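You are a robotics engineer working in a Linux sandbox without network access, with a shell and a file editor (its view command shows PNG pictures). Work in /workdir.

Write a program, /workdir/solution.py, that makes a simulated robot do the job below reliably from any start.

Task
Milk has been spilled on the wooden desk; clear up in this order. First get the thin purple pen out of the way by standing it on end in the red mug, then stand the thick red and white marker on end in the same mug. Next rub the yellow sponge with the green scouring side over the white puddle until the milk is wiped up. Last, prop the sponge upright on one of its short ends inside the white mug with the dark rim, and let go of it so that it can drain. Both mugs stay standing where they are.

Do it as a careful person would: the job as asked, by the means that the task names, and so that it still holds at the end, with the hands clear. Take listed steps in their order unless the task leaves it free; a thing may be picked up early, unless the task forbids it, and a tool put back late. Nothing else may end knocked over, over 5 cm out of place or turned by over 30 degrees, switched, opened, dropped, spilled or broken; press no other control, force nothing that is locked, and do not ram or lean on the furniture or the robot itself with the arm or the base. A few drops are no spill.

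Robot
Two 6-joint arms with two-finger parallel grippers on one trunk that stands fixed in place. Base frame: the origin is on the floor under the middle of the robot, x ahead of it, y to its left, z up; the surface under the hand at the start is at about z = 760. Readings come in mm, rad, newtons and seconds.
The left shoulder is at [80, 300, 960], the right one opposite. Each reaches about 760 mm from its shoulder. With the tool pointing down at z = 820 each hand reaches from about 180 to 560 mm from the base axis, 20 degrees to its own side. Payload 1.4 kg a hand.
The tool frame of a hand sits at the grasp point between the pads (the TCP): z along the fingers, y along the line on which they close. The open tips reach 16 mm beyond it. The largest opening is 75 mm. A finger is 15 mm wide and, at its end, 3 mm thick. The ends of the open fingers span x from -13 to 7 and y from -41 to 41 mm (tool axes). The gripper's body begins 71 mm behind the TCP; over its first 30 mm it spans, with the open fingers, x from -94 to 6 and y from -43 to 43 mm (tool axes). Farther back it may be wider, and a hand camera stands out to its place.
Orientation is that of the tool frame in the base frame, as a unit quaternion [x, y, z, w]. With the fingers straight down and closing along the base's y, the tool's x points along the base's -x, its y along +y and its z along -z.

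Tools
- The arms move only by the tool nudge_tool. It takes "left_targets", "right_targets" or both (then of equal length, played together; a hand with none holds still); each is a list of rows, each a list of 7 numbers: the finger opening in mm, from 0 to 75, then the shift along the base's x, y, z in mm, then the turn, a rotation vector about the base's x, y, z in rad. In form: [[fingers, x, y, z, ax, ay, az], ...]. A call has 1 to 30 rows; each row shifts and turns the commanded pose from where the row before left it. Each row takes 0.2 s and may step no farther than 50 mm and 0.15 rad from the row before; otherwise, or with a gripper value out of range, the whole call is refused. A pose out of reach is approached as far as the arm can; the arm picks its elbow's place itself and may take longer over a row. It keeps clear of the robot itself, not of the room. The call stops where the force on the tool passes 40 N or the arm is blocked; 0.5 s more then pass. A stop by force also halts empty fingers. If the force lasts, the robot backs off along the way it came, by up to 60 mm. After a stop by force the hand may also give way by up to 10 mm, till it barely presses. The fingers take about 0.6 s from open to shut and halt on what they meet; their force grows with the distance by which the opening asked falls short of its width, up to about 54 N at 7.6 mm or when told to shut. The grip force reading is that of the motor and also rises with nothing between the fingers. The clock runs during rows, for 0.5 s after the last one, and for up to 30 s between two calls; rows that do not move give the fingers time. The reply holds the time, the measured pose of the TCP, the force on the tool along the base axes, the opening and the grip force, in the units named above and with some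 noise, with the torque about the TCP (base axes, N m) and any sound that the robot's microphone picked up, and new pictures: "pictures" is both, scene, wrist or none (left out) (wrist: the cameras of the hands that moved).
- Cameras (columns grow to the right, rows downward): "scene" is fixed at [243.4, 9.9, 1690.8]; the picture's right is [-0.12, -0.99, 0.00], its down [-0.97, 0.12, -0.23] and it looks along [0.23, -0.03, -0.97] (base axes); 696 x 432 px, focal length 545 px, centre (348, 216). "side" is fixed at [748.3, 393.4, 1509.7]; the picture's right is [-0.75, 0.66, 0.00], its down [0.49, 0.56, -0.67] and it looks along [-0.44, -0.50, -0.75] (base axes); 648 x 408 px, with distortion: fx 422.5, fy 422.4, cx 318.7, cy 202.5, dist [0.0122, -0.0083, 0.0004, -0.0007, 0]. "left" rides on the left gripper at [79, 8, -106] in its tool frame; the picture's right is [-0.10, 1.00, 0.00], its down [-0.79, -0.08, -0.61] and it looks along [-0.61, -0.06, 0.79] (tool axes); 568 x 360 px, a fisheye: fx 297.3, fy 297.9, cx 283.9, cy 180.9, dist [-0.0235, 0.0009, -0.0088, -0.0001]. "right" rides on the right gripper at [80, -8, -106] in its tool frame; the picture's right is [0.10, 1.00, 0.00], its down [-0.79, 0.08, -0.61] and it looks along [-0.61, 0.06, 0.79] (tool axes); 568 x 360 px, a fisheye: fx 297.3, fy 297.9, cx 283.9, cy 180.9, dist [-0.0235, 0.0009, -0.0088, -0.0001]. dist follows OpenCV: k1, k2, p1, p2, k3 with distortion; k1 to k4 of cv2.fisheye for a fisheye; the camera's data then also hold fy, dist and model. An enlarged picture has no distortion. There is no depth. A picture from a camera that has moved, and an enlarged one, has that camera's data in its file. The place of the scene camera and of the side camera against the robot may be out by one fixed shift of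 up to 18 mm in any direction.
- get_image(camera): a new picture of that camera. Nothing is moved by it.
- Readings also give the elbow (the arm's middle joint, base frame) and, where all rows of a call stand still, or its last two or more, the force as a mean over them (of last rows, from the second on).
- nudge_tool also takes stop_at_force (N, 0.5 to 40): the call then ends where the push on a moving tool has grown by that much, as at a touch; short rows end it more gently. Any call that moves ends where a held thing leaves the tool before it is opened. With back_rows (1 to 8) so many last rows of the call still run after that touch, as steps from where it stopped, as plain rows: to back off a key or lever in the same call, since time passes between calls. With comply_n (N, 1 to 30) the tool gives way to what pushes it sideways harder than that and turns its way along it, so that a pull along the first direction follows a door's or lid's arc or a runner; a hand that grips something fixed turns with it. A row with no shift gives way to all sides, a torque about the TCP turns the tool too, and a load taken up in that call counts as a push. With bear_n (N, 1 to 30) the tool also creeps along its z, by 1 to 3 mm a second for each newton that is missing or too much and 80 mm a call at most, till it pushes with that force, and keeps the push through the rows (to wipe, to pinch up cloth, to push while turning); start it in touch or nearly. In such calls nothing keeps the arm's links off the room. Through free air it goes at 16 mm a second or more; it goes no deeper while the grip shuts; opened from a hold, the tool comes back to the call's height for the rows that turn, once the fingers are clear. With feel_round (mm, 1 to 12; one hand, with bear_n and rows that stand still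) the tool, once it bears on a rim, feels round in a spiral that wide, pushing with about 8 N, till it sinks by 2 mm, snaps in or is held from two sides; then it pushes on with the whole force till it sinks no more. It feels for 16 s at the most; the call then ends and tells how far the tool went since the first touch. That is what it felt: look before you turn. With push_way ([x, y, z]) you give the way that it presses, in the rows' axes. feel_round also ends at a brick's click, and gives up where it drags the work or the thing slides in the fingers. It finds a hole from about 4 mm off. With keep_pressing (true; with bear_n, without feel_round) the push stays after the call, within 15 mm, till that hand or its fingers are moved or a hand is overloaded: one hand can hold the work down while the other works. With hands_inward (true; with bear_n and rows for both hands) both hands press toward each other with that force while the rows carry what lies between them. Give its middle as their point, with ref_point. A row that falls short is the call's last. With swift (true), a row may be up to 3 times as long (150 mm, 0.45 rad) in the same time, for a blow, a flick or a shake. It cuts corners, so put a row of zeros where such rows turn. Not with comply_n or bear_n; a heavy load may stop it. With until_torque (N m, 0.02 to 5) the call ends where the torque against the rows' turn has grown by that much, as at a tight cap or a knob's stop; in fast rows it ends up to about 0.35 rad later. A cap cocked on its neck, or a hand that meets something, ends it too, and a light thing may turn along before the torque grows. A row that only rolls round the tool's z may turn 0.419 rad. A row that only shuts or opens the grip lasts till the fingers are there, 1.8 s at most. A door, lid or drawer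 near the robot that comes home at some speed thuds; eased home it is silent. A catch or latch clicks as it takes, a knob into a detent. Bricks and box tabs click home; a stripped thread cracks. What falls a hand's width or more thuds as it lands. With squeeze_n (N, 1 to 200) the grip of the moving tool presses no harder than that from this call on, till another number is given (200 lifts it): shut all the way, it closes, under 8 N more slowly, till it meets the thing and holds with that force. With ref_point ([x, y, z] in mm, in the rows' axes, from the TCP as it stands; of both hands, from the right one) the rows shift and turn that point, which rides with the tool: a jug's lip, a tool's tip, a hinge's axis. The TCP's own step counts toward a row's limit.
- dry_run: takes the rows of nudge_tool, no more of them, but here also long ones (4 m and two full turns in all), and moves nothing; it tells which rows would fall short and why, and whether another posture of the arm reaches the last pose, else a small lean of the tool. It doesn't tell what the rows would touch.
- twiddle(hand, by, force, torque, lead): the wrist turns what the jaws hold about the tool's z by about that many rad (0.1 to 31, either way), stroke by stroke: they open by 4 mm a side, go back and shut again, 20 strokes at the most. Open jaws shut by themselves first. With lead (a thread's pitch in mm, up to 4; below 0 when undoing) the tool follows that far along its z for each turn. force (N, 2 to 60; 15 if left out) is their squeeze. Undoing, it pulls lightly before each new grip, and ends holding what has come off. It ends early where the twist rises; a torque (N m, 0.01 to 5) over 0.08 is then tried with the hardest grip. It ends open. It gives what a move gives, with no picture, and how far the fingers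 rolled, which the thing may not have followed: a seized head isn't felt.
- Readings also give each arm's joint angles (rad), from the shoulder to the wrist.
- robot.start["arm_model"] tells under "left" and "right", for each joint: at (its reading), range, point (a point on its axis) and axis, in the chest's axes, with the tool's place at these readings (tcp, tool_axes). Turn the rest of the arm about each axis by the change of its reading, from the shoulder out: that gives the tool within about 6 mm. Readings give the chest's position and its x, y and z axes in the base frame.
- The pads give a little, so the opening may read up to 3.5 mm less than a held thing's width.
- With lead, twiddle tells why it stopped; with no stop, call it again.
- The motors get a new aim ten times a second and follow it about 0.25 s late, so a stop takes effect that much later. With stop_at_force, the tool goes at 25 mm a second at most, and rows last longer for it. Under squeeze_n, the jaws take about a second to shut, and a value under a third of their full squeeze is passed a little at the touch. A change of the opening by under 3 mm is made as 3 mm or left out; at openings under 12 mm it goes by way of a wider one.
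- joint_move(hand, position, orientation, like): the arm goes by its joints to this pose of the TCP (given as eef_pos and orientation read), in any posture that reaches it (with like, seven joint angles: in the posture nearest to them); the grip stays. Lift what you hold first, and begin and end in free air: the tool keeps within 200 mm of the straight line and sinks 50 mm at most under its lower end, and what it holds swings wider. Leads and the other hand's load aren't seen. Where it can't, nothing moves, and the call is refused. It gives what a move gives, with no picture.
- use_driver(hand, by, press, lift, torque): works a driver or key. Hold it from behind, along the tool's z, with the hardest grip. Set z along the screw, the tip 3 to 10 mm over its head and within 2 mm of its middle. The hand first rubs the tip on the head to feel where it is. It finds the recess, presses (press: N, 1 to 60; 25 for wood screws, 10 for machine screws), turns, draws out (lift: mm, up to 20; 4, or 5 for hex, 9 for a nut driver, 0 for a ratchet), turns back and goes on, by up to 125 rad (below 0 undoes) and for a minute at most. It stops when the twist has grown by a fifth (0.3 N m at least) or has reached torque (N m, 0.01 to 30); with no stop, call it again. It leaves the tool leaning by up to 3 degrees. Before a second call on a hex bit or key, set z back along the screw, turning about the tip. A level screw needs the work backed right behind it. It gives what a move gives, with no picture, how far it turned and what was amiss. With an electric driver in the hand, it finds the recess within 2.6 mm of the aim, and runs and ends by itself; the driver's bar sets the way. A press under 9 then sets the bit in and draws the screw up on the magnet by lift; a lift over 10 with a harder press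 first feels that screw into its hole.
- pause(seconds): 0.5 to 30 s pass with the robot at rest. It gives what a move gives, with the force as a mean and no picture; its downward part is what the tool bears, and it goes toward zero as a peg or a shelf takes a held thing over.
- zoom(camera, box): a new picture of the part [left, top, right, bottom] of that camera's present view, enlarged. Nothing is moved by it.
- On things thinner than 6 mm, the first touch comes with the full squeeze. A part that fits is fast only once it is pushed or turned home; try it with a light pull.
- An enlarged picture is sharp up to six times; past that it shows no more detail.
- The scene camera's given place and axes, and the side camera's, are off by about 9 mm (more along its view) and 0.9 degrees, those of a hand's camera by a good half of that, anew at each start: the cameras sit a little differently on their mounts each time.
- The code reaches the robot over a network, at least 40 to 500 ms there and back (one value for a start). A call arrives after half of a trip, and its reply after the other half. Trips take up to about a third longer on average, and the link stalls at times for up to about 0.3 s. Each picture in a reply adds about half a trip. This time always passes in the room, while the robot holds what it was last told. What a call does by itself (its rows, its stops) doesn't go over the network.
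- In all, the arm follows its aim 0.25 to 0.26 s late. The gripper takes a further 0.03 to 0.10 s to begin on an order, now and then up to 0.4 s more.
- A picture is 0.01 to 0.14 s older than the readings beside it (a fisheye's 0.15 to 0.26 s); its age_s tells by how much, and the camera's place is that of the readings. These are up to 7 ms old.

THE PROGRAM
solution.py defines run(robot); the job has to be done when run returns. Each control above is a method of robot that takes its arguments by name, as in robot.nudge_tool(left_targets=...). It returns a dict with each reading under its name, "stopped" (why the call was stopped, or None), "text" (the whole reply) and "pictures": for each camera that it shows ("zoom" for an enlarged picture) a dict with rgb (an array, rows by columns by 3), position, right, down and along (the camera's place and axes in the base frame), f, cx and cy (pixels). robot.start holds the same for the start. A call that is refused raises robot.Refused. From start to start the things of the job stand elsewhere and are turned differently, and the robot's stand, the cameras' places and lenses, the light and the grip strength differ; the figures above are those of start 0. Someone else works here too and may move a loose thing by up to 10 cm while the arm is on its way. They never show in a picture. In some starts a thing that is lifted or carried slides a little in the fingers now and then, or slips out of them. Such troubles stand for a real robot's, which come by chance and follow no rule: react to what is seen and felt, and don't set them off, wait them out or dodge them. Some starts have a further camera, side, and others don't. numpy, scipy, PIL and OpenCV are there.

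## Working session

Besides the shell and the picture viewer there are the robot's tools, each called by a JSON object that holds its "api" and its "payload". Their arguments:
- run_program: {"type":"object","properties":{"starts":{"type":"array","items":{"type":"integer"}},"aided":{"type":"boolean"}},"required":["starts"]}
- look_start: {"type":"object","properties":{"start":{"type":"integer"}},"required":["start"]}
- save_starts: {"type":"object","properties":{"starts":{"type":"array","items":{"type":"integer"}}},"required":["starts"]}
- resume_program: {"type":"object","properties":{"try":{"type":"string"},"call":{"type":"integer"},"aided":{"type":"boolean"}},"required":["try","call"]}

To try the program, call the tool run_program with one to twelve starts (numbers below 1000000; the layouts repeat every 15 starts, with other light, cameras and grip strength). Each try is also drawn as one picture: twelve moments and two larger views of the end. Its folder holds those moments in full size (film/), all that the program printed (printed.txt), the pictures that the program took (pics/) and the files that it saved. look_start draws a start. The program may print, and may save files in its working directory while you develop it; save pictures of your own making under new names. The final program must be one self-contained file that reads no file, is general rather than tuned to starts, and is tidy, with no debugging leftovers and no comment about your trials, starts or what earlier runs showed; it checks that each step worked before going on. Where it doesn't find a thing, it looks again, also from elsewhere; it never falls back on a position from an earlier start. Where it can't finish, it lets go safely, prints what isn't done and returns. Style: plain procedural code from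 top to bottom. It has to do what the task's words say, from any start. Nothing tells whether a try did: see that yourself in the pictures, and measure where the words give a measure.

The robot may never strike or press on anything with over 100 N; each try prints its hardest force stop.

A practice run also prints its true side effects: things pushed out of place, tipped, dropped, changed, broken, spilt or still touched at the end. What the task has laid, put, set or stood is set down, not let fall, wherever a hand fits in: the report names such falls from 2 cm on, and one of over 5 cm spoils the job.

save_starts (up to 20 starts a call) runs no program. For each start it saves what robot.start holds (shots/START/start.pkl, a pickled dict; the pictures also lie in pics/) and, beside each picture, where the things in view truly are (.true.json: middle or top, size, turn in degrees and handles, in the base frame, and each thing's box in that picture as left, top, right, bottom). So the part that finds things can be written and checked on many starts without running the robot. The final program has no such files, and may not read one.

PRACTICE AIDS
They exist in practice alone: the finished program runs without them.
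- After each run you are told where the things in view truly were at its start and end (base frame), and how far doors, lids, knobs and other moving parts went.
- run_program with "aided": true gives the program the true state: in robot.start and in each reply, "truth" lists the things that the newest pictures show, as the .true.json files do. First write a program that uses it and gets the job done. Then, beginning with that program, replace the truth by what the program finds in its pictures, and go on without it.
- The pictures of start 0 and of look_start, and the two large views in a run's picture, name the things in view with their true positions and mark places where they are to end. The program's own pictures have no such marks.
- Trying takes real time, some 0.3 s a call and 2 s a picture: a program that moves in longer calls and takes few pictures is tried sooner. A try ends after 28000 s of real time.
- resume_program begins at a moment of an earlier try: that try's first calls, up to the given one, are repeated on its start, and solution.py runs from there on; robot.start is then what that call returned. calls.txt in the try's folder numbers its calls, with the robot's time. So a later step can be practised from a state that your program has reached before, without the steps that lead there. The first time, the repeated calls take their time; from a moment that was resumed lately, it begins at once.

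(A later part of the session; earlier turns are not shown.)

```bash
cd /workdir; sed -n 1,520p solution.py
```

```text
"""Stand the pen and the marker in the red mug, wipe up the milk, stand the sponge in the white mug.

Lengths are in mm, angles in rad. A pose is a pair (position, rotation matrix) in the base frame.
"""
import re

import cv2
import numpy as np
from scipy.spatial import cKDTree
from scipy.spatial.transform import Rotation

X, Y, Z = np.eye(3)
DESK = 760.0
SIDE = {"left": 1, "right": -1}


class Setback(Exception):
    """A step has not worked; the program looks at the desk again and starts that step anew."""


# ---------------------------------------------------------------- geometry and arm kinematics

JOINT_RANGE = np.array([[-2.583, 3.019], [-1.536, 2.059], [0.035, 3.054],
                        [-1.536, 1.536], [0.035, 3.107], [-2.059, 2.059]])
UPPER_ARM = 264.0
FOREARM = np.array([245.0, 0, 60])
WRIST_LINK = 74.0
WRIST_TO_TCP = np.array([44.0, 0, 166.3])
FINGERS_DOWN = np.diag([-1.0, 1, -1])
LEVEL = {hand: np.eye(3) for hand in SIDE}  # turns a hand's read orientation into the one that its camera shows


def rot(vector):
    return cv2.Rodrigues(np.asarray(vector, float))[0]


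def rotvec(matrix):
    return Rotation.from_matrix(matrix).as_rotvec()


def unit(vector):
    return vector / np.linalg.norm(vector, axis=-1, keepdims=True)


def heading(angle):
    return np.array([np.cos(angle), np.sin(angle), 0])


def bearing(vector):
    return np.arctan2(vector[1], vector[0])


def compose(a, b):
    return a[0] + a[1] @ b[0], a[1] @ b[1]


def invert(pose):
    return -pose[1].T @ pose[0], pose[1].T


def moved(pose, shift):
    return pose[0] + shift, pose[1]


def placed(pose, points):
    return np.asarray(points) @ pose[1].T + pose[0]


def levelling(pose):
    """The small turn that sets a resting thing level."""
    axis = pose[1][:, np.abs(pose[1][2]).argmax()]
    return rot(np.cross(axis * np.sign(axis[2]), Z))


def attitude(azimuth, lean):
    """Tool axes with -x heading to the azimuth and the fingers leaning that way from straight down."""
    return rot(azimuth * Z) @ rot(-lean * Y) @ FINGERS_DOWN


def arm_chain(hand, q):
    """The places of shoulder, elbow and both wrist joints, and the tool's pose."""
    side = SIDE[hand]
    axes = rot(-side * q[0] * Z)
    shoulder = np.array([60.0, 300 * side, 960]) + 20 * axes[:, 0]
    axes = axes @ rot(q[1] * Y)
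    elbow = shoulder + UPPER_ARM * axes[:, 2]
    axes = axes @ rot((q[2] - np.pi / 2) * Y)
    cuff = elbow + axes @ FOREARM
    axes = axes @ rot((q[3] - np.pi / 2) * Y)
    wrist = cuff - WRIST_LINK * axes[:, 2]
    axes = axes @ rot(side * (q[4] - np.pi / 2) * X) @ rot(side * q[5] * Z) @ FINGERS_DOWN
    return [shoulder, elbow, cuff, wrist], (wrist + axes @ WRIST_TO_TCP, LEVEL[hand] @ axes)


def joints_for(hand, pose):
    """The joint angles that give a tool pose, or None where it is too far away."""
    side, axes = SIDE[hand], LEVEL[hand].T @ pose[1]
    wrist = pose[0] - axes @ WRIST_TO_TCP - [60, 300 * side, 960]
    yaw = bearing(wrist)
    axes = rot(-yaw * Z) @ axes
    pitch = np.arctan2(-axes[2, 2], axes[0, 2])
    out = np.hypot(wrist[0], wrist[1]) - 20 - WRIST_LINK * np.cos(pitch)
    up = wrist[2] + WRIST_LINK * np.sin(pitch)
    forearm = np.linalg.norm(FOREARM)
    cosine = (out ** 2 + up ** 2 - UPPER_ARM ** 2 - forearm ** 2) / (2 * UPPER_ARM * forearm)
    if abs(cosine) > 1:
        return None
    bend = np.arccos(cosine)
    shoulder = np.arctan2(out, up) - np.arctan2(forearm * np.sin(bend), UPPER_ARM + forearm * cosine)
    elbow = bend + np.arctan2(FOREARM[2], FOREARM[0])
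    rest = rot((np.pi / 2 - pitch) * Y) @ axes @ FINGERS_DOWN
    return np.array([-side * yaw, shoulder, elbow, pitch - shoulder - elbow + np.pi / 2,
                     side * np.arctan2(-rest[1, 2], rest[2, 2]) + np.pi / 2,
                     side * np.arctan2(-rest[0, 1], rest[0, 0])])


def slack(hand, pose):
    """How far the joints stay from their limits in this pose; 200 mm of spare reach count as 1 rad."""
    q = joints_for(hand, pose)
    if q is None:
        return -1.0
    spare_reach = (UPPER_ARM + np.linalg.norm(FOREARM)) * (1 - np.cos((q[2] - bearing(FOREARM[::2])) / 2)) - 2
    return min((q - JOINT_RANGE[:, 0]).min(), (JOINT_RANGE[:, 1] - q).min(), spare_reach / 200)


# ---------------------------------------------------------------- shapes

def circle(radius, z, count=48):
    angles = np.linspace(0, 2 * np.pi, count, endpoint=False)
    return np.c_[radius * np.cos(angles), radius * np.sin(angles), np.full(count, float(z))]


def box(low, high):
    return np.array([[x, y, z] for x in (low[0], high[0]) for y in (low[1], high[1]) for z in (low[2], high[2])], float)


def barrel(*sections):
    """Corners of a round body along x, from its sections (x, radius)."""
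    return np.vstack([circle(radius, x, 20)[:, [2, 0, 1]] for x, radius in sections])


def slab(length, width, corner, low, high):
    """Corners of a block with rounded upright edges."""
    arc = circle(corner, 0, 16)
    rim = np.vstack([arc + [sx * (length / 2 - corner), sy * (width / 2 - corner), 0]
                     for sx in (-1, 1) for sy in (-1, 1)])
    rim = rim[cv2.convexHull(rim[:, :2].astype(np.float32), returnPoints=False).ravel()]
    return np.vstack([rim + low * Z, rim + high * Z])


# Each thing is a list of convex parts with their tints, and the height of its origin over the desk.
PARTS = {
    "pen": [("purple", barrel((-65, 4.4), (40, 4.4))),
            ("pale", barrel((40, 4.2), (65, 4.2)))],
    "marker": [("red", barrel((-67.5, 7.5), (-63, 9), (-20, 9))),
               ("pale", barrel((-19, 8.7), (59.5, 8.7))),
               ("red", barrel((59.5, 8.2), (67.5, 8.2)))],
    "sponge": [("green", slab(94, 64, 8, 9, 15.5)),
               ("foam", slab(94, 64, 8, -15.5, 15.5)),
               ("yellow", slab(94, 64, 8, -15.5, 9))],
    "pinched sponge": [("yellow", box((-46, -24, -15.5), (-42, 24, 9))),
                       ("dim green", box((-46, -24, 9), (46, 24, 15.5)))],
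    "pinched sponge, yellow up": [("yellow", box((-46, -24, -15.5), (46, 24, 9))),
                                  ("dim green", box((-46, -24, 9), (-42, 24, 15.5)))],
    "red mug": [("pale", circle(37.5, 0)),
                ("red", np.vstack([circle(39, 0), circle(39, -92)]))],
    "white mug": [("rim", circle(41.3, -1.5)),
                  ("pale", np.vstack([circle(42, -1.5), circle(40.5, -74), circle(36, -80)]))],
}
PARTS["sponge on edge"] = [(tint, corners[:, [0, 2, 1]]) for tint, corners in PARTS["sponge"]]
PARTS["sponge on end"] = [(tint, corners[:, [1, 2, 0]]) for tint, corners in PARTS["sponge"]]
HEIGHT = {"pen": 4.4, "marker": 9.0, "sponge": 15.5, "sponge on edge": 32.0, "sponge on end": 47.0,
          "red mug": 95.0, "white mug": 80.0}
LENGTH = {"pen": 130.0, "marker": 135.0, "sponge": 94.0, "sponge on edge": 94.0, "sponge on end": 64.0}
WIDTH = {"pen": 8.8, "marker": 17.5, "sponge": 64.0, "sponge on edge": 31.0, "sponge on end": 31.0}
MUG_FLOOR = 5.0
MUGS = ("red mug", "white mug")
RODS = ("pen", "marker")
UPSET = ("sponge on edge", "sponge on end")
HOME = {"pen": "red mug", "marker": "red mug", "sponge": "white mug"}
FINGERTIP = np.array([6.0, 0, 16])
PINCH = np.array([1.0, 0, 11])
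HAND_CAMERA = np.array([80.0, 0, -106])

# Sections of a finger across the tool's z: z, the x of its back edge, its thickness.
FINGER = [(16, -6, 3), (0, -20, 5.5), (-22, -37, 13), (-45, -72, 26), (-71, -94, 28)]


def finger_pieces(opening):
    """The convex pieces of both fingers in the tool's frame, the two tips first."""
    return [np.array([[x, side * (opening / 2 + y), z] for z, back, thick in pair
                      for x in (6, back) for y in (0, thick)], float)
            for pair in zip(FINGER, FINGER[1:]) for side in (-1, 1)]


def hand_pieces(opening):
    """The convex pieces of the whole hand: fingers, rail, block, motor, stalk and camera."""
    return finger_pieces(opening) + [box((-94, -43, -90), (6, 43, -64)), box((-92, -18, -108), (-72, 18, -85)),
                                     box((-73, -29, -190), (-15, 29, -90)), box((-15, -12, -126), (80, 12, -114)),
                                     box((77, -21, -131), (102, 21, -103))]


def hand_points(opening):
    """Points that cover the hand, about 9 mm apart."""
    shares = np.linspace(0, 1, 10)[:, None, None, None]
    points = np.vstack([(piece + shares * (piece[:, None] - piece)).reshape(-1, 3) for piece in hand_pieces(opening)])
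    points = points[np.argsort(-np.linalg.norm(points - [-20, 0, -60], axis=1))]
    return points[np.unique(np.round(points / 9), axis=0, return_index=True)[1]]


def balls(points, radius):
    return np.c_[points, np.full(len(points), float(radius))]


def body_of(name, pose):
    return [placed(pose, corners) for _, corners in PARTS[name]]


def handle_points(pose):
    """Points along the upper bow of a mug's handle, which lies on the mug's x."""
    return placed(pose, [[47, 0, -15], [55, 0, -15], [62, 0, -19], [68, 0, -27], [70, 0, -38]])


def balls_of(name, pose):
    """Balls (x, y, z, radius) that fill a thing."""
    if name in MUGS:
        return np.vstack([balls([pose[0] - 42 * Z], 42), balls(handle_points(pose), 7)])
    radius = min(HEIGHT[name], 10)
    size = np.array([LENGTH[name] / 2, WIDTH[name] / 2, HEIGHT[name]]) - radius
    grid = np.meshgrid(*(np.linspace(-half, half, 1 + int(half / 6)) for half in np.maximum(size, 0)))
    return balls(placed(pose, np.reshape(grid, (3, -1)).T), radius)
# ---------------------------------------------------------------- pictures

def project(picture, points):
    offset = np.asarray(points, float) - picture["position"]
    x, y, z = (offset @ picture[axis] for axis in ("right", "down", "along"))
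    if picture.get("model") == "fisheye":
        across = np.hypot(x, y) + 1e-9
        angle = np.minimum(np.arctan2(across, z), 1.3)
        scale = angle * np.polyval([*picture["dist"][::-1], 1], angle ** 2) / across
    else:
        scale = 1 / np.maximum(z, 1)
    return np.stack([picture["cx"] + picture["f"] * x * scale,
                     picture["cy"] + picture.get("fy", picture["f"]) * y * scale], -1)


def sample(layer, pixels, outside=0.0):
    """The values of a picture's layer at a list or a grid of pixels."""
    grid = pixels.reshape(-1, pixels.shape[-2], 2).astype(np.float32)
    values = cv2.remap(layer, grid, None, cv2.INTER_LINEAR, borderValue=outside)
    return values.reshape(pixels.shape[:-1])


def ramp(value, low, high):
    return np.clip((value - low) / (high - low), 0, 1)


def tints(rgb):
    """How well each pixel matches each colour of the job, from 0 to 1, whatever its brightness."""
    smooth = cv2.GaussianBlur(rgb.astype(np.float32), (0, 0), 0.8)
    r, g, b = cv2.split(smooth)
    top = smooth.max(2) + 12
    filled = cv2.morphologyEx(r, cv2.MORPH_CLOSE, cv2.getStructuringElement(cv2.MORPH_ELLIPSE, (11, 11)))
    green, foam = ramp((g - np.maximum(r, b)) / top, -0.05, 0.25), ramp((2 * g - r - b) / top, 0.05, 0.35)
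    return {"green": green, "foam": foam, "yellow": foam * (1 - green),
            "dim green": ramp(foam, 0, 0.5) * ramp((r - b) / top, 0.5, 0.3),
            "purple": ramp((np.minimum(r, b) - g) / top, 0.0, 0.3),
            "red": ramp((r - g - 1.3 * np.abs(g - b)) / top, 0.0, 0.42),
            "pale": ramp((smooth.max(2) - smooth.min(2)) / top, 0.52, 0.1),
            "rim": ramp((filled - r) / (filled + 12), 0.04, 0.5)}


def silhouette(picture, corners):
    """Those corners of a convex body that the camera sees on its outline, in order."""
    offset = corners - picture["position"]
    ahead = unit(offset.mean(0))
    across = unit(np.cross(picture["down"], ahead))
    flat = np.c_[offset @ across, offset @ np.cross(ahead, across)] / np.maximum(offset @ ahead, 1)[:, None]
    return corners[cv2.convexHull((1000 * flat).astype(np.float32), returnPoints=False).ravel()]


def outline(picture, corners, spacing=4.0):
    """Evenly spread points of a convex body's outline, with their outward normals in the picture."""
    loop = silhouette(picture, corners)
    loop = np.vstack([loop, loop[:1]])
    run = np.r_[0, np.cumsum(np.linalg.norm(np.diff(project(picture, loop), axis=0), axis=1))]
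    count = int(np.clip(run[-1] / spacing, 12, 160))
    stops = (np.arange(count) + 0.5) * run[-1] / count
    points, before, after = (np.stack([np.interp(stops + step, run, loop[:, k]) for k in range(3)], 1)
                             for step in (0, -0.5, 0.5))
    tangent = unit(project(picture, after) - project(picture, before) + 1e-9)
    return points, tangent[:, ::-1] * [1, -1]


def shadow(picture, bodies, pad=0):
    """A layer that is 1 where these convex bodies lie in the picture."""
    layer = np.zeros(picture["rgb"].shape[:2], np.uint8)
    for corners in bodies:
        pixels = project(picture, outline(picture, corners, 2.0)[0])
        cv2.fillPoly(layer, [np.round(8 * pixels).astype(np.int32)], 1, shift=3)
    return cv2.dilate(layer, np.ones((2 * pad + 1,) * 2, np.uint8)).astype(np.float32)


def prepare(picture, hiding=()):
    """The picture with its tints and the layer of pixels that are hidden or unlit."""
    unlit = cv2.dilate((cv2.blur(picture["rgb"].max(2), (5, 5)) < 4).astype(np.uint8), np.ones((9, 9), np.uint8))
    return {**picture, **tints(picture["rgb"]), "hidden": np.maximum(shadow(picture, hiding, 3), unlit)}


def camera_shift(pictures, tool, opening):
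    """How far a hand camera sits from its given place (tool axes), judged by the two fingertips.

    The pictures share one opening; the camera's data and the tool's pose are those of the last.
    """
    layers = []
    for picture in pictures:
        r, _, b = cv2.split(cv2.GaussianBlur(picture["rgb"].astype(np.float32), (0, 0), 0.7) + 10)
        layers.append(np.log(r) + 1.5 * np.abs(r - b) / np.maximum(r, b))
    unlike_finger = np.max(layers, axis=0)
    shift = np.zeros(3)
    for reach in (24, 6, 3):
        picture = {**pictures[-1], "position": pictures[-1]["position"] + tool[1] @ shift}
        steps = np.linspace(-reach, reach, 49)
        offsets = np.stack(np.meshgrid(steps, steps), -1).reshape(-1, 1, 2)
        slopes, misses = [], []
        for piece in finger_pieces(opening)[:2]:
            points, normals = outline(picture, placed(tool, piece), 1.5)
            free = placed(invert(tool), points)[:, 2] > 0.5
            pixels, normals = project(picture, points[free]) + offsets, normals[free]
            contrast = sample(unlike_finger, pixels + 1.5 * normals) - sample(unlike_finger, pixels - 1.5 * normals)
            misses.append(offsets[np.tanh(contrast / 0.8).sum(1).argmax(), 0])
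            tip = placed(tool, piece[:4].mean(0))
            slopes.append((project(picture, tip - tool[1].T) - project(picture, tip)).T)
        slopes, misses = np.vstack([*slopes, 0.15 * np.eye(3)]), np.r_[np.ravel(misses), -0.15 * shift]
        shift += np.linalg.lstsq(slopes, misses, rcond=None)[0]
    return shift


def parts_seen(picture, name, pose):
    """A thing's parts with their tints, the nearest first; the sponge's far layer is left out."""
    parts = [(tint, placed(pose, corners)) for tint, corners in PARTS[name]]
    parts.sort(key=lambda part: np.linalg.norm(part[1].mean(0) - picture["position"]))
    return parts[:2] if name.startswith("sponge") else parts


def edges(picture, name, pose, reach):
    """Looks across a thing's outline for the edges of its parts' tints.

    Gives the outline's points, their normals, the pixels to the best edge and that edge's strength.
    """
    steps = np.arange(-reach - 2, reach + 2.1, 0.5)
    found, nearer = [], []
    for tint, corners in parts_seen(picture, name, pose):
        points, normals = outline(picture, corners)
        pixels = project(picture, points)
        line = pixels[:, None] + steps[:, None] * normals[:, None]
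        values = cv2.blur(sample(picture[tint], line), (4, 1))
        blocked = sample(picture["hidden"], line, 1.0) > 0.5
        drop = (values[:, 2:-5] - values[:, 7:]) * ~(blocked[:, 2:-5] | blocked[:, 7:])
        if tint == "rim":
            drop = (values[:, 4:-3] + values[:, 5:-2]) / 2 * ~(blocked[:, 2:-5] | blocked[:, 7:])
        offsets = steps[4:-3]
        best = (drop * (1 - 0.4 * (offsets / reach) ** 2)).argmax(1)
        seen = ~blocked[:, len(steps) // 2]
        if name.startswith("pinched"):
            seen &= np.abs(normals[:, 0]) < 0.6
        if name in RODS:
            for polygon in nearer:
                seen &= np.array([cv2.pointPolygonTest(polygon, pixel.tolist(), True) < 1 for pixel in pixels])
            nearer.append(pixels.astype(np.float32))
        found.append(np.c_[points, normals, offsets[best], drop[np.arange(len(best)), best]][seen])
    table = np.vstack(found)
    return table[:, :3], table[:, 3:5], table[:, 5], table[:, 6]


def refine(picture, name, start, expected, spread, axes=np.eye(3)):
    """Fits a thing's pose to the edges in a picture and tells the share of its outline that matches.

    spread tells how far the pose may be from the expected one, along and about the given axes.
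    """
    position, turn = start
    prior = np.kron(np.eye(2), axes.T) / np.asarray(spread, float)[:, None]
    pixels_per_mm = picture["f"] / np.linalg.norm(position - picture["position"])
    for reach in (8, 8, 6, 4, 3, 2, 1.5, 1.5):
        reach = max(3, round(reach * pixels_per_mm))
        points, normals, offsets, strength = edges(picture, name, (position, turn), reach)
        if len(points) < 12:
            return start, 0.0
        pixels = project(picture, points)
        slope = np.stack([((project(picture, points + axis) - pixels) * normals).sum(1) for axis in (X, Y, Z)], 1)
        slope = np.c_[slope, np.cross(points - position, slope)]
        deviation = np.r_[position - expected[0], rotvec(turn @ expected[1].T)]
        step = np.zeros(6)
        for tolerance in (1.0, 0.5, 0.25):
            weight = ramp(strength, 0.08, 0.4) / (1 + ((offsets - slope @ step) / (tolerance * reach)) ** 2) / 3
            step = np.linalg.solve(slope.T @ (weight[:, None] * slope) + prior.T @ prior,
                                   slope.T @ (weight * offsets) - prior.T @ prior @ deviation)
        position, turn = position + step[:3], rot(step[3:]) @ turn
    matched = ramp(strength, 0.08, 0.25) * (np.abs(offsets - slope @ step) < max(1.6, 1.2 * pixels_per_mm))
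    return (position, turn), matched.sum() / (len(matched) + 6)


def plan_view(centre, span, z, cell):
    """A level grid of points, its columns along x and its rows along y."""
    xs, ys = (centre[k] + np.arange(-span[k], span[k] + cell / 2, cell) for k in (0, 1))
    return np.stack(np.broadcast_arrays(xs[None], ys[:, None], z), -1)


def slopes_of(layer):
    smooth = cv2.GaussianBlur(layer.astype(np.float32), (0, 0), 1.2)
    return np.array(np.gradient(smooth))


def candidates(picture, name, centre, span):
    """The poses at the centre's height at which the picture's edges best follow this thing's outline."""
    cell, half, eye = 2.0, 50, picture["position"]
    grid = plan_view(centre, span, centre[2], cell)
    pixels = project(picture, grid)
    visible = cv2.erode(1 - sample(picture["hidden"], pixels, 1.0), np.ones((3, 3), np.uint8))
    fields = {}
    for tint, _ in PARTS[name]:
        layer = sample(picture[tint], pixels)
        field = cv2.GaussianBlur(layer, (0, 0), 1.2)[None] / 3 if tint == "rim" else slopes_of(layer)
        fields[tint] = visible * field / (np.linalg.norm(field, axis=0) + 0.04)
    turns = [rot(yaw * Z) for yaw in np.radians(np.arange(0, 1 if name in MUGS else 360, 7.5))]
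    if name == "sponge":
        turns = [turn @ side_up for turn in turns[:24] for side_up in (np.eye(3), rot(np.pi * X))]
    scores = np.zeros((len(turns), *visible.shape), np.float32)
    for score, turn in zip(scores, turns):
        parts = parts_seen(picture, name, (centre, turn))
        for tint in {tint for tint, _ in parts}:
            inside = np.zeros((2 * half + 1,) * 2, np.uint8)
            for rays in (corners - eye for shade, corners in parts if shade == tint):
                flat = eye + rays * (centre[2] - eye[2]) / np.minimum(rays[:, 2:], -1) - centre
                hull = cv2.convexHull(np.round(8 * (flat[:, :2] / cell + half)).astype(np.int32))
                cv2.fillConvexPoly(inside, hull, 1, shift=3)
            kernels = slopes_of(inside)
            if tint == "rim":
                kernels = np.linalg.norm(kernels, axis=0)[None]
            for layer, kernel in zip(fields[tint], kernels):
                score += cv2.filter2D(layer, -1, kernel, borderType=cv2.BORDER_CONSTANT)
    best, poses = scores.max(0), []
    for _ in range(4):
        row, column = np.unravel_index(best.argmax(), best.shape)
        poses.append((grid[row, column], turns[scores[:, row, column].argmax()]))
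        cv2.circle(best, (int(column), int(row)), 15, -9, -1)
    return poses


def locate(picture, name, near, span, doubts, last=None):
    """The best fitting pose of a thing that rests on the desk around a place, and how well it fits.

    The doubts tell how far its height and its tilt may seem off. With no span, it is sought only at its last pose.
    """
    spread = [60, 60, doubts[0], doubts[1], doubts[1], 0.5]
    starts = ([last] if last else []) + (candidates(picture, name, near, span) if span[0] else [])
    fits = [refine(picture, name, pose, (np.r_[pose[0][:2], near[2]], levelling(pose) @ pose[1]), spread)
            for pose in starts]
    return max(fits, key=lambda fit: fit[1] + (0.05 if last and fit is fits[0] else 0))


def hidden_share(picture, name, pose):
    return sample(picture["hidden"], project(picture, np.vstack(body_of(name, pose))), 1.0).mean()


def stands_out(picture, name, pose):
    """Whether the sponge's colours fill this pose and are seen to end there, which they don't on a yellow cloth."""
    inside, near, far = (shadow(picture, body_of(name, pose), pad) * (1 - picture["hidden"]) for pad in (0, 4, 12))
    filled, around = ((area * picture["foam"]).sum() / (area.sum() + 1) for area in (inside, far - near))
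    return filled > 0.5 and around < 0.25 and hidden_share(picture, name, pose) < 0.15


def with_handle(picture, name, pose, earlier=np.zeros(3)):
    """A mug's level pose, turned so that its x points to the handle; in doubt, the way in which it pointed earlier."""
    own = shadow(picture, body_of(name, pose), 1)
    layer = np.where(np.maximum(own, picture["hidden"]) > 0, 0.45, picture["red" if name == "red mug" else "pale"])
    poses = [(pose[0], rot(yaw * Z)) for yaw in np.radians(np.arange(0, 360, 4))]
    scores = sample(layer.astype(np.float32), project(picture, [handle_points(p) for p in poses])).mean(1)
    scores += [0.15 * earlier @ turn[:, 0] for _, turn in poses]
    return poses[sum(np.roll(scores, shift) for shift in range(-2, 3)).argmax()]


def standing_rod(picture, name, mug):
    """The pose in which a rod best seems to stand in the red mug, and how much of its colour shows there."""
    length, eye, rim = LENGTH[name], picture["position"], mug[0]
    spots = plan_view((0, 0), (32, 32), 0, 4).reshape(-1, 3)
    spots = spots[np.linalg.norm(spots, axis=1) < 36 - WIDTH[name] / 2]
    feet = (rim + spots[::2] - (HEIGHT["red mug"] - MUG_FLOOR) * Z)[:, None]
    axes = unit(rim + spots - feet).reshape(-1, 3)
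    feet = np.repeat(feet[:, 0], len(spots), 0)
    heights = np.linspace(2, length - 2, 27)
    points = feet[:, None] + axes[:, None] * heights[:, None]
    crossing = eye + (points - eye) * (rim[2] - eye[2]) / (points[..., 2:] - eye[2])
    pixels = project(picture, points)
    tint, hidden = PARTS[name][0][0], picture["hidden"]
    layer = picture[tint]
    if tint == "red":
        handle = np.vstack([box(point - 9, point + 9) for point in handle_points(mug)])
        wall = shadow(picture, body_of("red mug", mug) + [handle], 3) - shadow(picture, [placed(mug, circle(33, 0))])
        hidden = np.maximum(hidden, wall)
        layer = cv2.erode(layer * (1 - picture["purple"]), np.ones((5, 5), np.uint8))
    seen = (points[..., 2] > rim[2]) | (np.linalg.norm(crossing - rim, axis=-1) < 34)
    seen &= sample(hidden, pixels, 1.0) < 0.5
    colour = 2 * ramp(sample(layer, pixels), 0.2, 0.7) - 1
    mm_per_pixel = np.linalg.norm(rim - eye) / picture["f"]
    stride = np.linalg.norm(pixels[:, -1] - pixels[:, 0], axis=1) * mm_per_pixel / len(heights)
    fits = []
    for up in (1, -1):
        along = up * (heights - length / 2)
        coloured = np.any([(along > c[:, 0].min()) & (along < c[:, 0].max()) for t, c in PARTS[name] if t == tint], 0)
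        scores = (seen * np.where(coloured, colour, -0.25 * colour)).sum(1) * (stride + 1)
        scores -= 0.012 * ((feet - rim)[:, :2] ** 2).sum(1)
        best = scores.argmax()
        axis = up * axes[best]
        side = unit(np.cross(X, axis))
        shown = (seen[best] & coloured & (colour[best] > 0)).sum() / max((seen[best] & coloured).sum(), 2)
        pose = feet[best] + axes[best] * length / 2, np.c_[axis, side, np.cross(axis, side)]
        fits.append((scores[best], pose, shown))
    return max(fits, key=lambda fit: fit[0])[1:]
```

```bash
cd /workdir; sed -n 520,1010p solution.py
```

```text
def standing_sponge(picture, mug):
    """The pose in which the sponge best seems to stand in the white mug, and how well its upper end fits."""
    centre = mug[0] + (MUG_FLOOR + LENGTH["sponge"] / 2 - HEIGHT["white mug"]) * Z
    sunk = shadow(picture, body_of("white mug", mug), 3) - shadow(picture, [placed(mug, circle(36, 0))])
    picture = {**picture, "hidden": np.maximum(picture["hidden"], sunk)}
    poses = [(centre, rot(yaw * Z) @ rot(np.pi / 2 * Y)) for yaw in np.radians(np.arange(0, 360, 24))]
    fits = [refine(picture, "sponge", pose, pose, [6, 6, 4, 0.12, 0.12, 0.3]) for pose in poses]
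    return max(fits, key=lambda fit: fit[1])


def milkiness(picture, grid, covering):
    """How milky the desk looks at the points of a grid, from 0 (wood) to 1, and how bright against wood."""
    pixels = project(picture, grid)
    covered = sample(np.maximum(picture["hidden"], shadow(picture, covering, 4)), pixels, 1.0) > 0.5
    red, _, blue = (sample(layer, pixels) + 8 for layer in cv2.split(picture["rgb"].astype(np.float32)))
    blueness = blue / red
    wood = (blueness <= np.percentile(blueness, 50)) | ((blueness < 0.75) & ~covered)
    milky = ramp(blueness, np.median(blueness[wood]), 0.95) * ramp(red / np.median(red[wood]), 0.7, 0.95)
    return np.where(covered, np.nan, milky), blue / np.median(blue[wood])


def puddle_in(picture, centre, span, covering):
    """The points of the largest white patch that lies free on the desk around a place, or None."""
    grid = plan_view(centre, span, DESK, 2)
    milky, bright = milkiness(picture, grid, covering)
    labels, sizes = cv2.connectedComponentsWithStats((milky > 0.5).astype(np.uint8))[1:3]
    for label in np.argsort(-sizes[1:, cv2.CC_STAT_AREA])[:6] + 1:
        inside = labels == label
        depth = cv2.distanceTransform(inside.astype(np.uint8), cv2.DIST_L2, 3).max()
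        if depth > 7 and bright[inside].mean() > 1.8 and not (inside[[0, -1]].any() or inside[:, [0, -1]].any()):
            return grid[inside]
    return None


def milk_left(picture, puddle, covering):
    """The points at which milk still shows, as drops or as a film, or at which the puddle's place is hidden."""
    grid = plan_view(puddle.mean(0), (110, 110), DESK, 1.5)
    milky = milkiness(picture, grid, covering)[0]
    distance = cKDTree(puddle).query(grid)[0]
    inside, around = distance < 1.5, (distance > 8) & (distance < 25)
    hidden = np.isnan(milky)
    if hidden[inside].mean() > 0.1 or np.nanmedian(milky[inside]) - np.nanmedian(milky[around]) > 0.12:
        return grid[inside]
    drops = (milky > 0.45) & (distance < 25)
    return grid[drops] if drops.sum() > 15 else grid[:0, 0]


def tall_spots(picture):
    """Points on the big things that are not bare wood, such as the machines on the desk."""
    grid = plan_view((710, 0), (240, 550), DESK + 65, 5)
    pixels = project(picture, grid)
    red, _, blue = (sample(layer, pixels) + 8 for layer in cv2.split(picture["rgb"].astype(np.float32)))
    other = ((blue > 0.74 * red) & (sample(picture["hidden"], pixels, 1.0) < 0.5)).astype(np.uint8)
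    other = cv2.morphologyEx(other, cv2.MORPH_CLOSE, np.ones((3, 3), np.uint8))
    cores = (cv2.blur(other.astype(np.float32), (23, 23)) > 0.85).astype(np.uint8)
    solid = other & cv2.dilate(cores, np.ones((25, 25), np.uint8))
    solid = cv2.morphologyEx(solid, cv2.MORPH_OPEN, np.ones((5, 5), np.uint8))
    solid = cv2.erode(solid, np.ones((3, 3), np.uint8))
    return grid[::3, ::3][solid[::3, ::3] > 0]


# ---------------------------------------------------------------- planning

THINGS = {}    # the poses of the mugs and of what lies on the desk
STANDING = {}  # the poses of what stands in a mug
SPOTS = {}     # point lists: "tall" things, the "puddle" as first seen, the "milk" left, the known "desk"
HELD = {}      # for a hand that holds something: its name and its pose in the tool's frame
FAILED = []    # the ways (name, hand, azimuth) to a thing or into a mug that have not worked
SHIFTED = []   # the things that have been laid elsewhere for a better grip

WORK_WIDTH = 525.0
PUSH = 65.0
TOO_RISKY = 2.2
OPEN = {"pen": 32, "marker": 42, "sponge": 75}
HAND_POINTS = {opening: hand_points(opening) for opening in (10, 20, 32, 44, 75)}


def obstacles(*left_out):
    """Balls for everything on the desk but the named things."""
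    things = [balls_of(name, pose) for name, pose in {**THINGS, **STANDING}.items() if name not in left_out]
    return np.vstack([balls(SPOTS["tall"], 12), *things])


def gap(moving, fixed):
    """The least distance of the moving balls from the fixed ones, which count as reaching down to the desk."""
    low, high = moving.min(0), moving.max(0)
    fixed = fixed[np.all((fixed[:, :2] > low[:2] - 120) & (fixed[:, :2] < high[:2] + 120), axis=1)]
    moving = moving[moving[:, 2] < np.max(fixed[:, 2] + fixed[:, 3], initial=0) + 120]
    beside = np.hypot(moving[:, :1] - fixed[:, 0], moving[:, 1:2] - fixed[:, 1]) - fixed[:, 3]
    above = moving[:, 2:3] - fixed[:, 2] - fixed[:, 3]
    distance = np.where(np.minimum(beside, above) > 0, np.hypot(beside, above), np.maximum(beside, above))
    return np.min(distance - moving[:, 3:], initial=60)


def hand_balls(hand, pose, opening, load=None):
    """Balls for the hand and the wrist and for a load (its name and its pose in the tool's frame)."""
    points = HAND_POINTS[min(HAND_POINTS, key=lambda size: abs(size - opening))]
    found = [balls(placed(pose, points), 0), balls([placed(pose, -WRIST_TO_TCP)], 42)]
    q = joints_for(hand, pose)
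    if q is not None:
        found.append(balls(arm_chain(hand, q)[0][2:3], 48))
    if load:
        found.append(balls_of(load[0], compose(pose, load[1])))
    return np.vstack(found)


def room(moving, fixed):
    return min(gap(moving, fixed), WORK_WIDTH - (np.abs(moving[:, 1]) + moving[:, 3]).max())


def risk(hand, pose, opening, fixed, load=None):
    """Near 0 for a pose with room all round and in easy reach; from 1 on it touches or is out of reach."""
    spare = slack(hand, pose)
    if spare < 0.02:
        return 9.0
    return np.exp(-spare / 0.08) + min(np.exp(-room(hand_balls(hand, pose, opening, load), fixed) / 10), 9)


def penalty(name, hand, azimuth):
    """What it costs to come at a thing or a mug in a way that has failed before."""
    return 0.15 * sum(failed[:2] == (name, hand) and np.cos(failed[2] - azimuth) > 0.9 for failed in FAILED)


def eased(hand, pose, point=FINGERTIP):
    """The pose itself or, where the arm can't take it, the one least tilted about a point of the tool that it can."""
    for tilt in np.radians(np.arange(0, 42, 2)):
        turns = [rot(tilt * axis) @ pose[1] for axis in circle(1, 0, 12 if tilt else 1)]
        poses = [(placed(pose, point) - axes @ point, axes) for axes in turns]
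        best = max(poses, key=lambda option: slack(hand, option))
        if slack(hand, best) > 0.005:
            return best
    raise Setback("the place is out of reach")


def grip_on(name, pose, style):
    """The tool's pose for a grip on a lying thing; the inset and the height place the fingertips."""
    azimuth, lean, roll, inset, height = style
    along = heading(bearing(pose[1][:, 0]))
    along *= np.sign(along @ heading(azimuth))
    axes = rot(roll * along) @ attitude(bearing(along), lean)
    tip = pose[0] - (LENGTH[name] / 2 - inset) * along + (height - HEIGHT[name]) * Z
    return tip - axes @ FINGERTIP, axes


def first_look(hand, name, style):
    """A pose above a grip, more upright and farther back, from which the hand's camera sees all of the thing."""
    azimuth, lean, roll, inset, _ = style
    poses = [grip_on(name, THINGS[name], (azimuth, slant, tilt, min(inset, 30 - slant * (height - 10)), height))
             for slant in (min(lean, 0.35), lean, 0.7) for tilt in (0, roll, 1.6 * roll) for height in (112, 155)]
    return min(poses, key=lambda pose: max(risk(hand, pose, OPEN[name], obstacles()), 0.4))


def hold_for(name, pose, style):
    """The pose in the tool's frame that a lying thing has after a grip in this style; the pads undo its roll."""
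    hold = compose(invert(grip_on(name, pose, (*style[:2], 0, *style[3:]))), (pose[0], levelling(pose) @ pose[1]))
    if name == "sponge" and hold[1][0, 0] > 0:
        hold = compose(hold, (np.zeros(3), rot(np.pi * Z)))
    return hold


def way_out(hand, pose):
    """The level shift that brings the held thing away from a neighbour, or out from under a mug's handle."""
    fixed, width, options = obstacles(), WIDTH[HELD[hand][0]], []
    solid = np.vstack([obstacles(*MUGS)] + [balls_of(name, THINGS[name])[:1] for name in MUGS if name in THINGS])
    for shift in np.vstack([np.zeros(3)] + [circle(radius, 0, 12) for radius in (12, 24, 40, 60)]):
        halfway, there = (hand_balls(hand, moved(pose, share * shift), width, HELD[hand]) for share in (0.5, 1))
        danger = np.exp(-gap(halfway, solid) / 6) + np.exp(-gap(there, fixed) / 6)
        options.append((danger + np.exp(-slack(hand, moved(pose, shift)) / 0.08) + np.linalg.norm(shift) / 100, shift))
    return min(options, key=lambda option: option[0])[1]


def foot_of(name, hold):
    """The far end of a thing that is held by its end, and the way to it, in the tool's frame."""
    way = hold[1][:, 0] * np.sign(hold[1][:, 0] @ hold[0])
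    return hold[0] + LENGTH[name] / 2 * way, way


def pose_at_mug(name, hold, placing, height):
    """The tool's pose with the held thing's foot this high over the rim, on the way into its mug.

    A placing is the azimuth of the hand, the thing's upward direction, and its spot in the mug at half depth.
    The foot goes in nearer to the middle and moves out to that spot on its way down.
    """
    azimuth, up, spot = placing
    foot, way = foot_of(name, hold)
    axes = attitude(azimuth, -np.arctan2(-way[0], way[2]))
    axes = rot(np.cross(up, axes @ way)) @ axes
    spot = spot * np.interp(height, [-70, 0], [1, 0.5])
    return THINGS[HOME[name]][0] + spot - 40 * Z + (height + 40) * up / up[2] - axes @ foot, axes


def lookout_pose(hand, name, hold, placing):
    """A pose above and short of the mug, tipped so that the hand's camera sees the mug beyond the fingertips."""
    poses = []
    for short in (100, 70, 40, 10):
        pose = moved(pose_at_mug(name, hold, placing, 58), short * heading(placing[0]))
        sight = placed(invert(pose), THINGS[HOME[name]][0]) - HAND_CAMERA
        turn = rot((np.arctan2(sight[0], sight[2]) + 0.27) * Y)
        poses.append(compose(pose, (HAND_CAMERA - turn @ HAND_CAMERA, turn)))
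    return max(poses, key=lambda pose: min(slack(hand, pose), 0.08))


def standing_in(mug_name):
    return [name for name in STANDING if HOME[name] == mug_name]


def ways_into_mug(hand, name):
    """The slants and spots at which a thing can go into its mug, each with the risk of touching there.

    A slant toward the shoulder brings a far mug into reach, and makes the pen leave room for the marker.
    """
    rim = THINGS[HOME[name]][0]
    toward = heading(bearing(np.array([60, 300 * SIDE[hand], 0]) - rim))
    inside = [balls_of(other, STANDING[other]) for other in standing_in(HOME[name])]
    for slant in {"pen": (0.13, 0.26), "marker": (0, 0.12, 0.24), "sponge": (0, 0.06, 0.12)}[name]:
        up = unit(Z + slant * toward)
        for spot in np.vstack([np.zeros(3), circle(12, 0, 8), circle(19, 0, 12)])[:21 if inside else 1]:
            danger = (3 if name == "sponge" else 0.3) * slant
            for share, over, weight in ((0.5, 40, 1), (1, 40, 0.25), (1, -50, 0.25)) if name in RODS else ():
                out = np.linalg.norm(share * spot + over * slant * toward) + WIDTH[name] / 2
                danger += weight * np.exp((out - 35) / 6)
            for body in inside:
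                apart = np.linalg.norm(np.cross(body[:, :3] - rim - spot + 40 * Z, up), axis=1) - body[:, 3]
                danger += 0.5 * np.exp((WIDTH[name] / 2 - apart.min()) / 9)
            yield up, spot, danger


def best_placing(hand, name, hold):
    """The least risk with which the hand stands the held thing in its mug, and the placing for it."""
    mug_name = HOME[name]
    fixed = np.vstack([obstacles(name, mug_name, *standing_in(mug_name)), balls(handle_points(THINGS[mug_name]), 7)])
    inside = np.vstack([fixed[:0]] + [balls_of(other, STANDING[other]) for other in standing_in(mug_name)])
    best = 9.0, None
    for up, spot, danger in sorted(ways_into_mug(hand, name), key=lambda way: way[2]):
        for azimuth in np.radians(np.arange(-180, 180, 6)):
            placing = azimuth, up, spot
            total = danger + 2 * penalty(mug_name, hand, azimuth)
            if total < best[0]:
                total += np.exp(-slack(hand, pose_at_mug(name, hold, placing, 45)) / 0.08)
            if total < best[0]:
                pose = pose_at_mug(name, hold, placing, 14 - HEIGHT[mug_name])
                total += risk(hand, pose, OPEN[name], fixed)
                total += np.exp(-gap(hand_balls(hand, pose, WIDTH[name]), inside) / 8)
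                best = min(best, (total, placing), key=lambda option: option[0])
    return best


def release_height(hand, name, hold, placing):
    """The lowest height of the held thing's foot over the rim at which the fingers keep off that rim."""
    rim = balls(THINGS[HOME[name]][0] + circle(40, -2), 2)
    for height in np.arange(MUG_FLOOR + 3 - HEIGHT[HOME[name]], 0, 2):
        pose = pose_at_mug(name, hold, placing, height)
        if all(gap(hand_balls(hand, pose, opening), rim) > 2 for opening in (0.7 * WIDTH[name], OPEN[name])):
            break
    return height


def grip_options(name, pose, purpose):
    """The grips to choose from, each with a small cost for how far it is from the preferred one."""
    soft, length = name == "sponge", LENGTH[name]
    for azimuth in bearing(pose[1][:, 0]) + np.array([0, np.pi]):
        for lean in (0.45, 0.6, 0.7) if purpose == "stand" else (0.0, 0.25, 0.5, 0.7):
            middle, near_end = length / 2 - 10 + 12 * lean, 14 if soft else 20
            for inset in {"stand": [near_end], "wipe": [middle], "shift": [middle, 12, length - 24]}[purpose]:
                for roll in (0, -0.1, 0.1, -0.2, 0.2, -0.3, 0.3):
                    height = max(4 if purpose == "stand" else 8, 40 * abs(roll)) if soft else 0
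                    cost = 0.3 * abs(lean - (0.6 if purpose == "stand" else 0.4)) + abs(roll) + 2 * roll ** 2
                    yield (azimuth, lean, roll, inset, height), cost + 0.002 * abs(inset - middle)


def best_grip(name, purpose):
    """The least risk, with its hand and style, of taking a thing to "stand" it up, to "wipe" or to "shift" it."""
    pose, fixed, options, to_use = THINGS[name], obstacles(name), [], {}
    use = {"stand": best_placing, "wipe": best_stroke}.get(purpose)
    for hand in SIDE:
        for style, cost in grip_options(name, pose, purpose):
            to_take = risk(hand, grip_on(name, pose, style), OPEN[name], fixed)
            if use and to_take < TOO_RISKY and (hand, style[1]) not in to_use:
                to_use[hand, style[1]] = use(hand, name, hold_for(name, pose, style))[0]
            later = to_use.get((hand, style[1]), 9) if use else 0
            total = to_take + later + cost + penalty(name, hand, style[0])
            options.append((total, max(to_take, 0.4 * later), hand, style))
    return min(options)[1:]


def resting_pose(name, hold, place, yaw):
    """The tool's pose in which the held thing lies level at a place, the hand heading to the yaw."""
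    upright = hold[1] @ np.diag([1, 1, 1] if hold[1][2, 2] < 0 else [1, -1, -1])
    upright = upright @ np.diag([1, 1, 1] if upright[0, 0] < 0 else [-1, -1, 1])
    return compose((np.r_[place[:2], place[2] + HEIGHT[name]], rot(yaw * Z)), invert((hold[0], upright)))


def best_stroke(hand, name, hold):
    """The least risk of rubbing the held sponge round the milk, how far off its middle, and the hand's heading."""
    fixed, best = obstacles(name), (99.0, None, None)
    for aside in np.vstack([np.zeros(3), circle(20, 0, 6), circle(40, 0, 8)]):
        for yaw in np.radians(np.arange(-180, 180, 20)):
            middle = resting_pose(name, hold, SPOTS["milk"].mean(0) + aside, yaw)
            total = np.linalg.norm(aside) / 50
            for offset in circle(18, 0, 4):
                if total < best[0]:
                    total += risk(hand, moved(middle, offset), 46, fixed, (name, hold)) / 4
            best = min(best, (total, aside, yaw), key=lambda option: option[0])
    return best


def on_desk(point):
    """How far a point lies inside the part of the desk on which things have been seen."""
    return cv2.pointPolygonTest(cv2.convexHull(SPOTS["desk"][:, :2].astype(np.float32)), point[:2].tolist(), True)


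def best_push(name):
    """The hand, its style and the way in which it tips an upset sponge over, if it can with the green side up."""
    pose, fixed, options = THINGS[name], obstacles(name), []
    for side in (-1, 1):
        way = side * heading(bearing(pose[1][:, 1]))
        fallen = pose[0] + (15 + HEIGHT[name]) * way + (15 - HEIGHT[name]) * Z
        cost = 0.2 * side + np.exp(-gap(balls([fallen], 36), fixed) / 10) - min(on_desk(fallen), 0) / 60
        for hand in SIDE:
            for azimuth in bearing(pose[1][:, 0]) + np.array([0, np.pi]):
                for lean in (0, 0.3, 0.6):
                    style = azimuth, lean, 0, LENGTH[name] / 2, 1.5 * HEIGHT[name]
                    start = grip_on(name, pose, style)
                    danger = max(risk(hand, moved(start, reach * way), 75, fixed) for reach in (0, PUSH))
                    options.append((danger + cost + penalty(name, hand, azimuth), danger, hand, style, way))
    return min(options, key=lambda option: option[0])[1:]


def best_rest(hand, name, hold):
    """The tool's pose that lays the held thing on a free spot from where it can be taken by its end."""
    fixed = obstacles(name)
    taken = np.vstack([fixed, balls(SPOTS["puddle"][::20], 15)])
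    spots = plan_view((500, 0), (200, 400), SPOTS["desk"][0, 2], 20).reshape(-1, 3)
    spots = [spot for spot in spots if on_desk(spot) > 0]
    spots.sort(key=lambda spot: 0.05 * np.linalg.norm(spot - AIM[hand][0]) - gap(balls([spot], 35), taken))
    options = []
    for spot in spots[:24]:
        for yaw in bearing(spot - [60, 300 * SIDE[hand], 0]) + np.radians([0, -30, 30, -60, 60]):
            rest, lying = resting_pose(name, hold, spot, yaw), (spot + HEIGHT[name] * Z, rot(yaw * Z))
            danger = (risk(hand, rest, OPEN[name], fixed) + np.exp(-gap(balls_of(name, lying), taken) / 10)
                      + risk(hand, grip_on(name, lying, (yaw, 0.6, 0, 15, 0)), OPEN[name], fixed))
            options.append((danger + 0.0002 * np.linalg.norm(spot - AIM[hand][0]), rest))
    return min(options, key=lambda option: option[0])[1]


# ---------------------------------------------------------------- moving

NOW = {}      # the latest readings
AIM = {}      # each hand's commanded pose, which the soft arm trails
OPENING = {}  # each hand's commanded opening


def tool(hand):
    axes = Rotation.from_quat(NOW[hand + "_orientation"]).as_matrix()
    return np.array(NOW[hand + "_eef_pos"], float), LEVEL[hand] @ axes


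def holds(hand):
    return NOW[hand + "_grip_force"] > 1.5 and NOW[hand + "_opening"] > 4


def rows_for(hand, path):
    return [[float(OPENING[hand]), *(b[0] - a[0]).tolist(), *(rotvec(b[1] @ a[1].T) @ LEVEL[hand]).tolist()]
            for a, b in zip(path, path[1:])]


def line_path(start, goal, step):
    shift, turn = goal[0] - start[0], rotvec(goal[1] @ start[1].T)
    count = int(max(np.linalg.norm(shift) / step, np.linalg.norm(turn) / (step / 300))) + 1
    return [(start[0] + share * shift, rot(share * turn) @ start[1]) for share in np.linspace(0, 1, count + 1)]


def joint_path(hand, first, last):
    """The tool's path while the joints turn evenly from the first angles to the last."""
    for count in range(1, 99):
        path = [arm_chain(hand, q)[1] for q in np.linspace(first, last, count + 1)]
        rows = np.array(rows_for(hand, path))
        if np.linalg.norm(rows[:, 1:4], axis=1).max() < 42 and np.linalg.norm(rows[:, 4:], axis=1).max() < 0.145:
            return path


def follow(robot, hand, path, opening=None, **options):
    """Sends the hand along a path that begins at its commanded pose, and lets it come to rest.

    Foam that gives in the grip can stop a call as if it had been lost; while it is held, the hand goes on.
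    """
    OPENING[hand] = OPENING[hand] if opening is None else opening
    path, stops = path + path[-1:], 0
    while len(path) > 1:
        NOW.update(robot.nudge_tool(**{hand + "_targets": rows_for(hand, path[:31])}, **options))
        if not NOW["stopped"]:
            AIM[hand], path = path[:31][-1], path[30:]
            continue
        AIM[hand], stops = tool(hand), stops + 1
        row = re.search(r"row (\d+)", NOW["stopped"])
        if not row or "held thing left" not in NOW["stopped"] or not holds(hand) or stops > 12:
            raise Setback(f"the {hand} hand was stopped: {NOW['stopped']}")
        row = min(int(row[1]), len(path) - 1)
        if row == len(path) - 1 and stops > 1:
            break
        path = line_path(AIM[hand], path[row], 30) + path[row + 1:]


def set_fingers(robot, hand, opening):
    follow(robot, hand, [AIM[hand]], opening, squeeze_n=25)


def glide(robot, hand, goal, step=30.0, point=FINGERTIP):
    follow(robot, hand, line_path(AIM[hand], eased(hand, goal, point), step))


def steer(robot, hand, goal, step=20.0, point=FINGERTIP):
    """Brings a point of the tool to where it lies in the goal pose, allowing for the lag of the soft arm.

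    The hand always comes from above, so that the friction in its joints makes it lag alike each time.
    """
    now = placed(AIM[hand], point)
    goal = moved(goal, np.clip(now - placed(tool(hand), point), -12, 12))
    path = [AIM[hand]]
    for height in (0,) if placed(goal, point)[2] < now[2] - 10 else (28, 28, 0):
        path += line_path(path[-1], eased(hand, moved(goal, height * Z), point), step)[1:]
    follow(robot, hand, path)


def touch_down(robot, hand, press):
    """Lowers the hand in short steps until it sinks no farther, and leaves its command this far beyond the touch."""
    pressed = 0.0
    for _ in range(8):
        before = tool(hand)[0][2]
        glide(robot, hand, moved(AIM[hand], -6 * Z), 2.5)
        sunk = before - tool(hand)[0][2]
        pressed = pressed + 6 - sunk if sunk < 4.5 else 0.0
        if sunk < 3 and pressed > 5:
            return glide(robot, hand, moved(AIM[hand], (pressed - press) * Z))
    raise Setback("the desk is not where it was seen")


def sink(robot, hand, shift, point):
    """Lowers the hand by a shift, in steps, and tells whether the way was free; where it is held up, it eases off."""
    aim, usual = AIM[hand], max(tool(hand)[0][2] - AIM[hand][0][2], 4)
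    for share in np.linspace(0, 1, int(abs(shift[2]) / 16) + 2)[1:]:
        glide(robot, hand, moved(aim, share * shift), 12, point)
        short = tool(hand)[0][2] - AIM[hand][0][2] - usual
        if short > 10:
            glide(robot, hand, moved(AIM[hand], short * Z), 12, point)
            return False
    return True


def travel(robot, hand, goal, opening=None):
    """Moves by the joints to a pose in free air, with the shoulder raised as far as the things below need."""
    first, last = joints_for(hand, eased(hand, AIM[hand])), joints_for(hand, eased(hand, goal))
    fixed, load, paths = obstacles(), HELD.get(hand), []
    for raised in (0, 0.08, 0.16, 0.25, 0.35, 0.5):
        corners = [first, first - raised * np.eye(6)[1], last - raised * np.eye(6)[1], last]
        legs = [joint_path(hand, a, b) for a, b in zip(corners, corners[1:])]
        bodies = [hand_balls(hand, pose, OPENING[hand], load) for pose in legs[1]]
        clear = min(min(room(body, fixed) - 30, (body[:, 2] - body[:, 3]).min() - DESK - 85) for body in bodies)
        paths.append((min(clear, 0), -raised, legs[0][1:] + legs[1][1:] + legs[2][1:] if raised else legs[1][1:]))
        if clear >= 0:
            break
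    path = max(paths, key=lambda option: option[:2])[2]
    follow(robot, hand, line_path(AIM[hand], path[0], 44) + path[1:], opening)
    if np.linalg.norm(tool(hand)[0] - AIM[hand][0]) > 30:
        AIM[hand] = tool(hand)
        raise Setback(f"the {hand} hand has not arrived")


def rise(robot, hand, height):
    """Lifts the hand straight up until its tool point is at least this far above the desk."""
    if AIM[hand][0][2] < DESK + height:
        glide(robot, hand, moved(AIM[hand], (DESK + height - AIM[hand][0][2]) * Z))


def park(robot, hand):
    """Draws the empty hand back from the desk, out of the fixed cameras' view."""
    goal = np.array([290.0, 350 * SIDE[hand], DESK + 200]), attitude(0.2 * SIDE[hand], 0)
    if np.linalg.norm(AIM[hand][0] - goal[0]) > 1:
        rise(robot, hand, 120)
        travel(robot, hand, goal, 75)


# ---------------------------------------------------------------- looking

CAMERA_SHIFT = {}  # each hand camera's offset from its given place
SEEN_IN_MUG = {}   # the rods that a hand's camera saw standing after they were let go: their poses from the mug

DESK_MIDDLE = np.array([510.0, 0, DESK])
DESK_SPAN = (200, 450)
```

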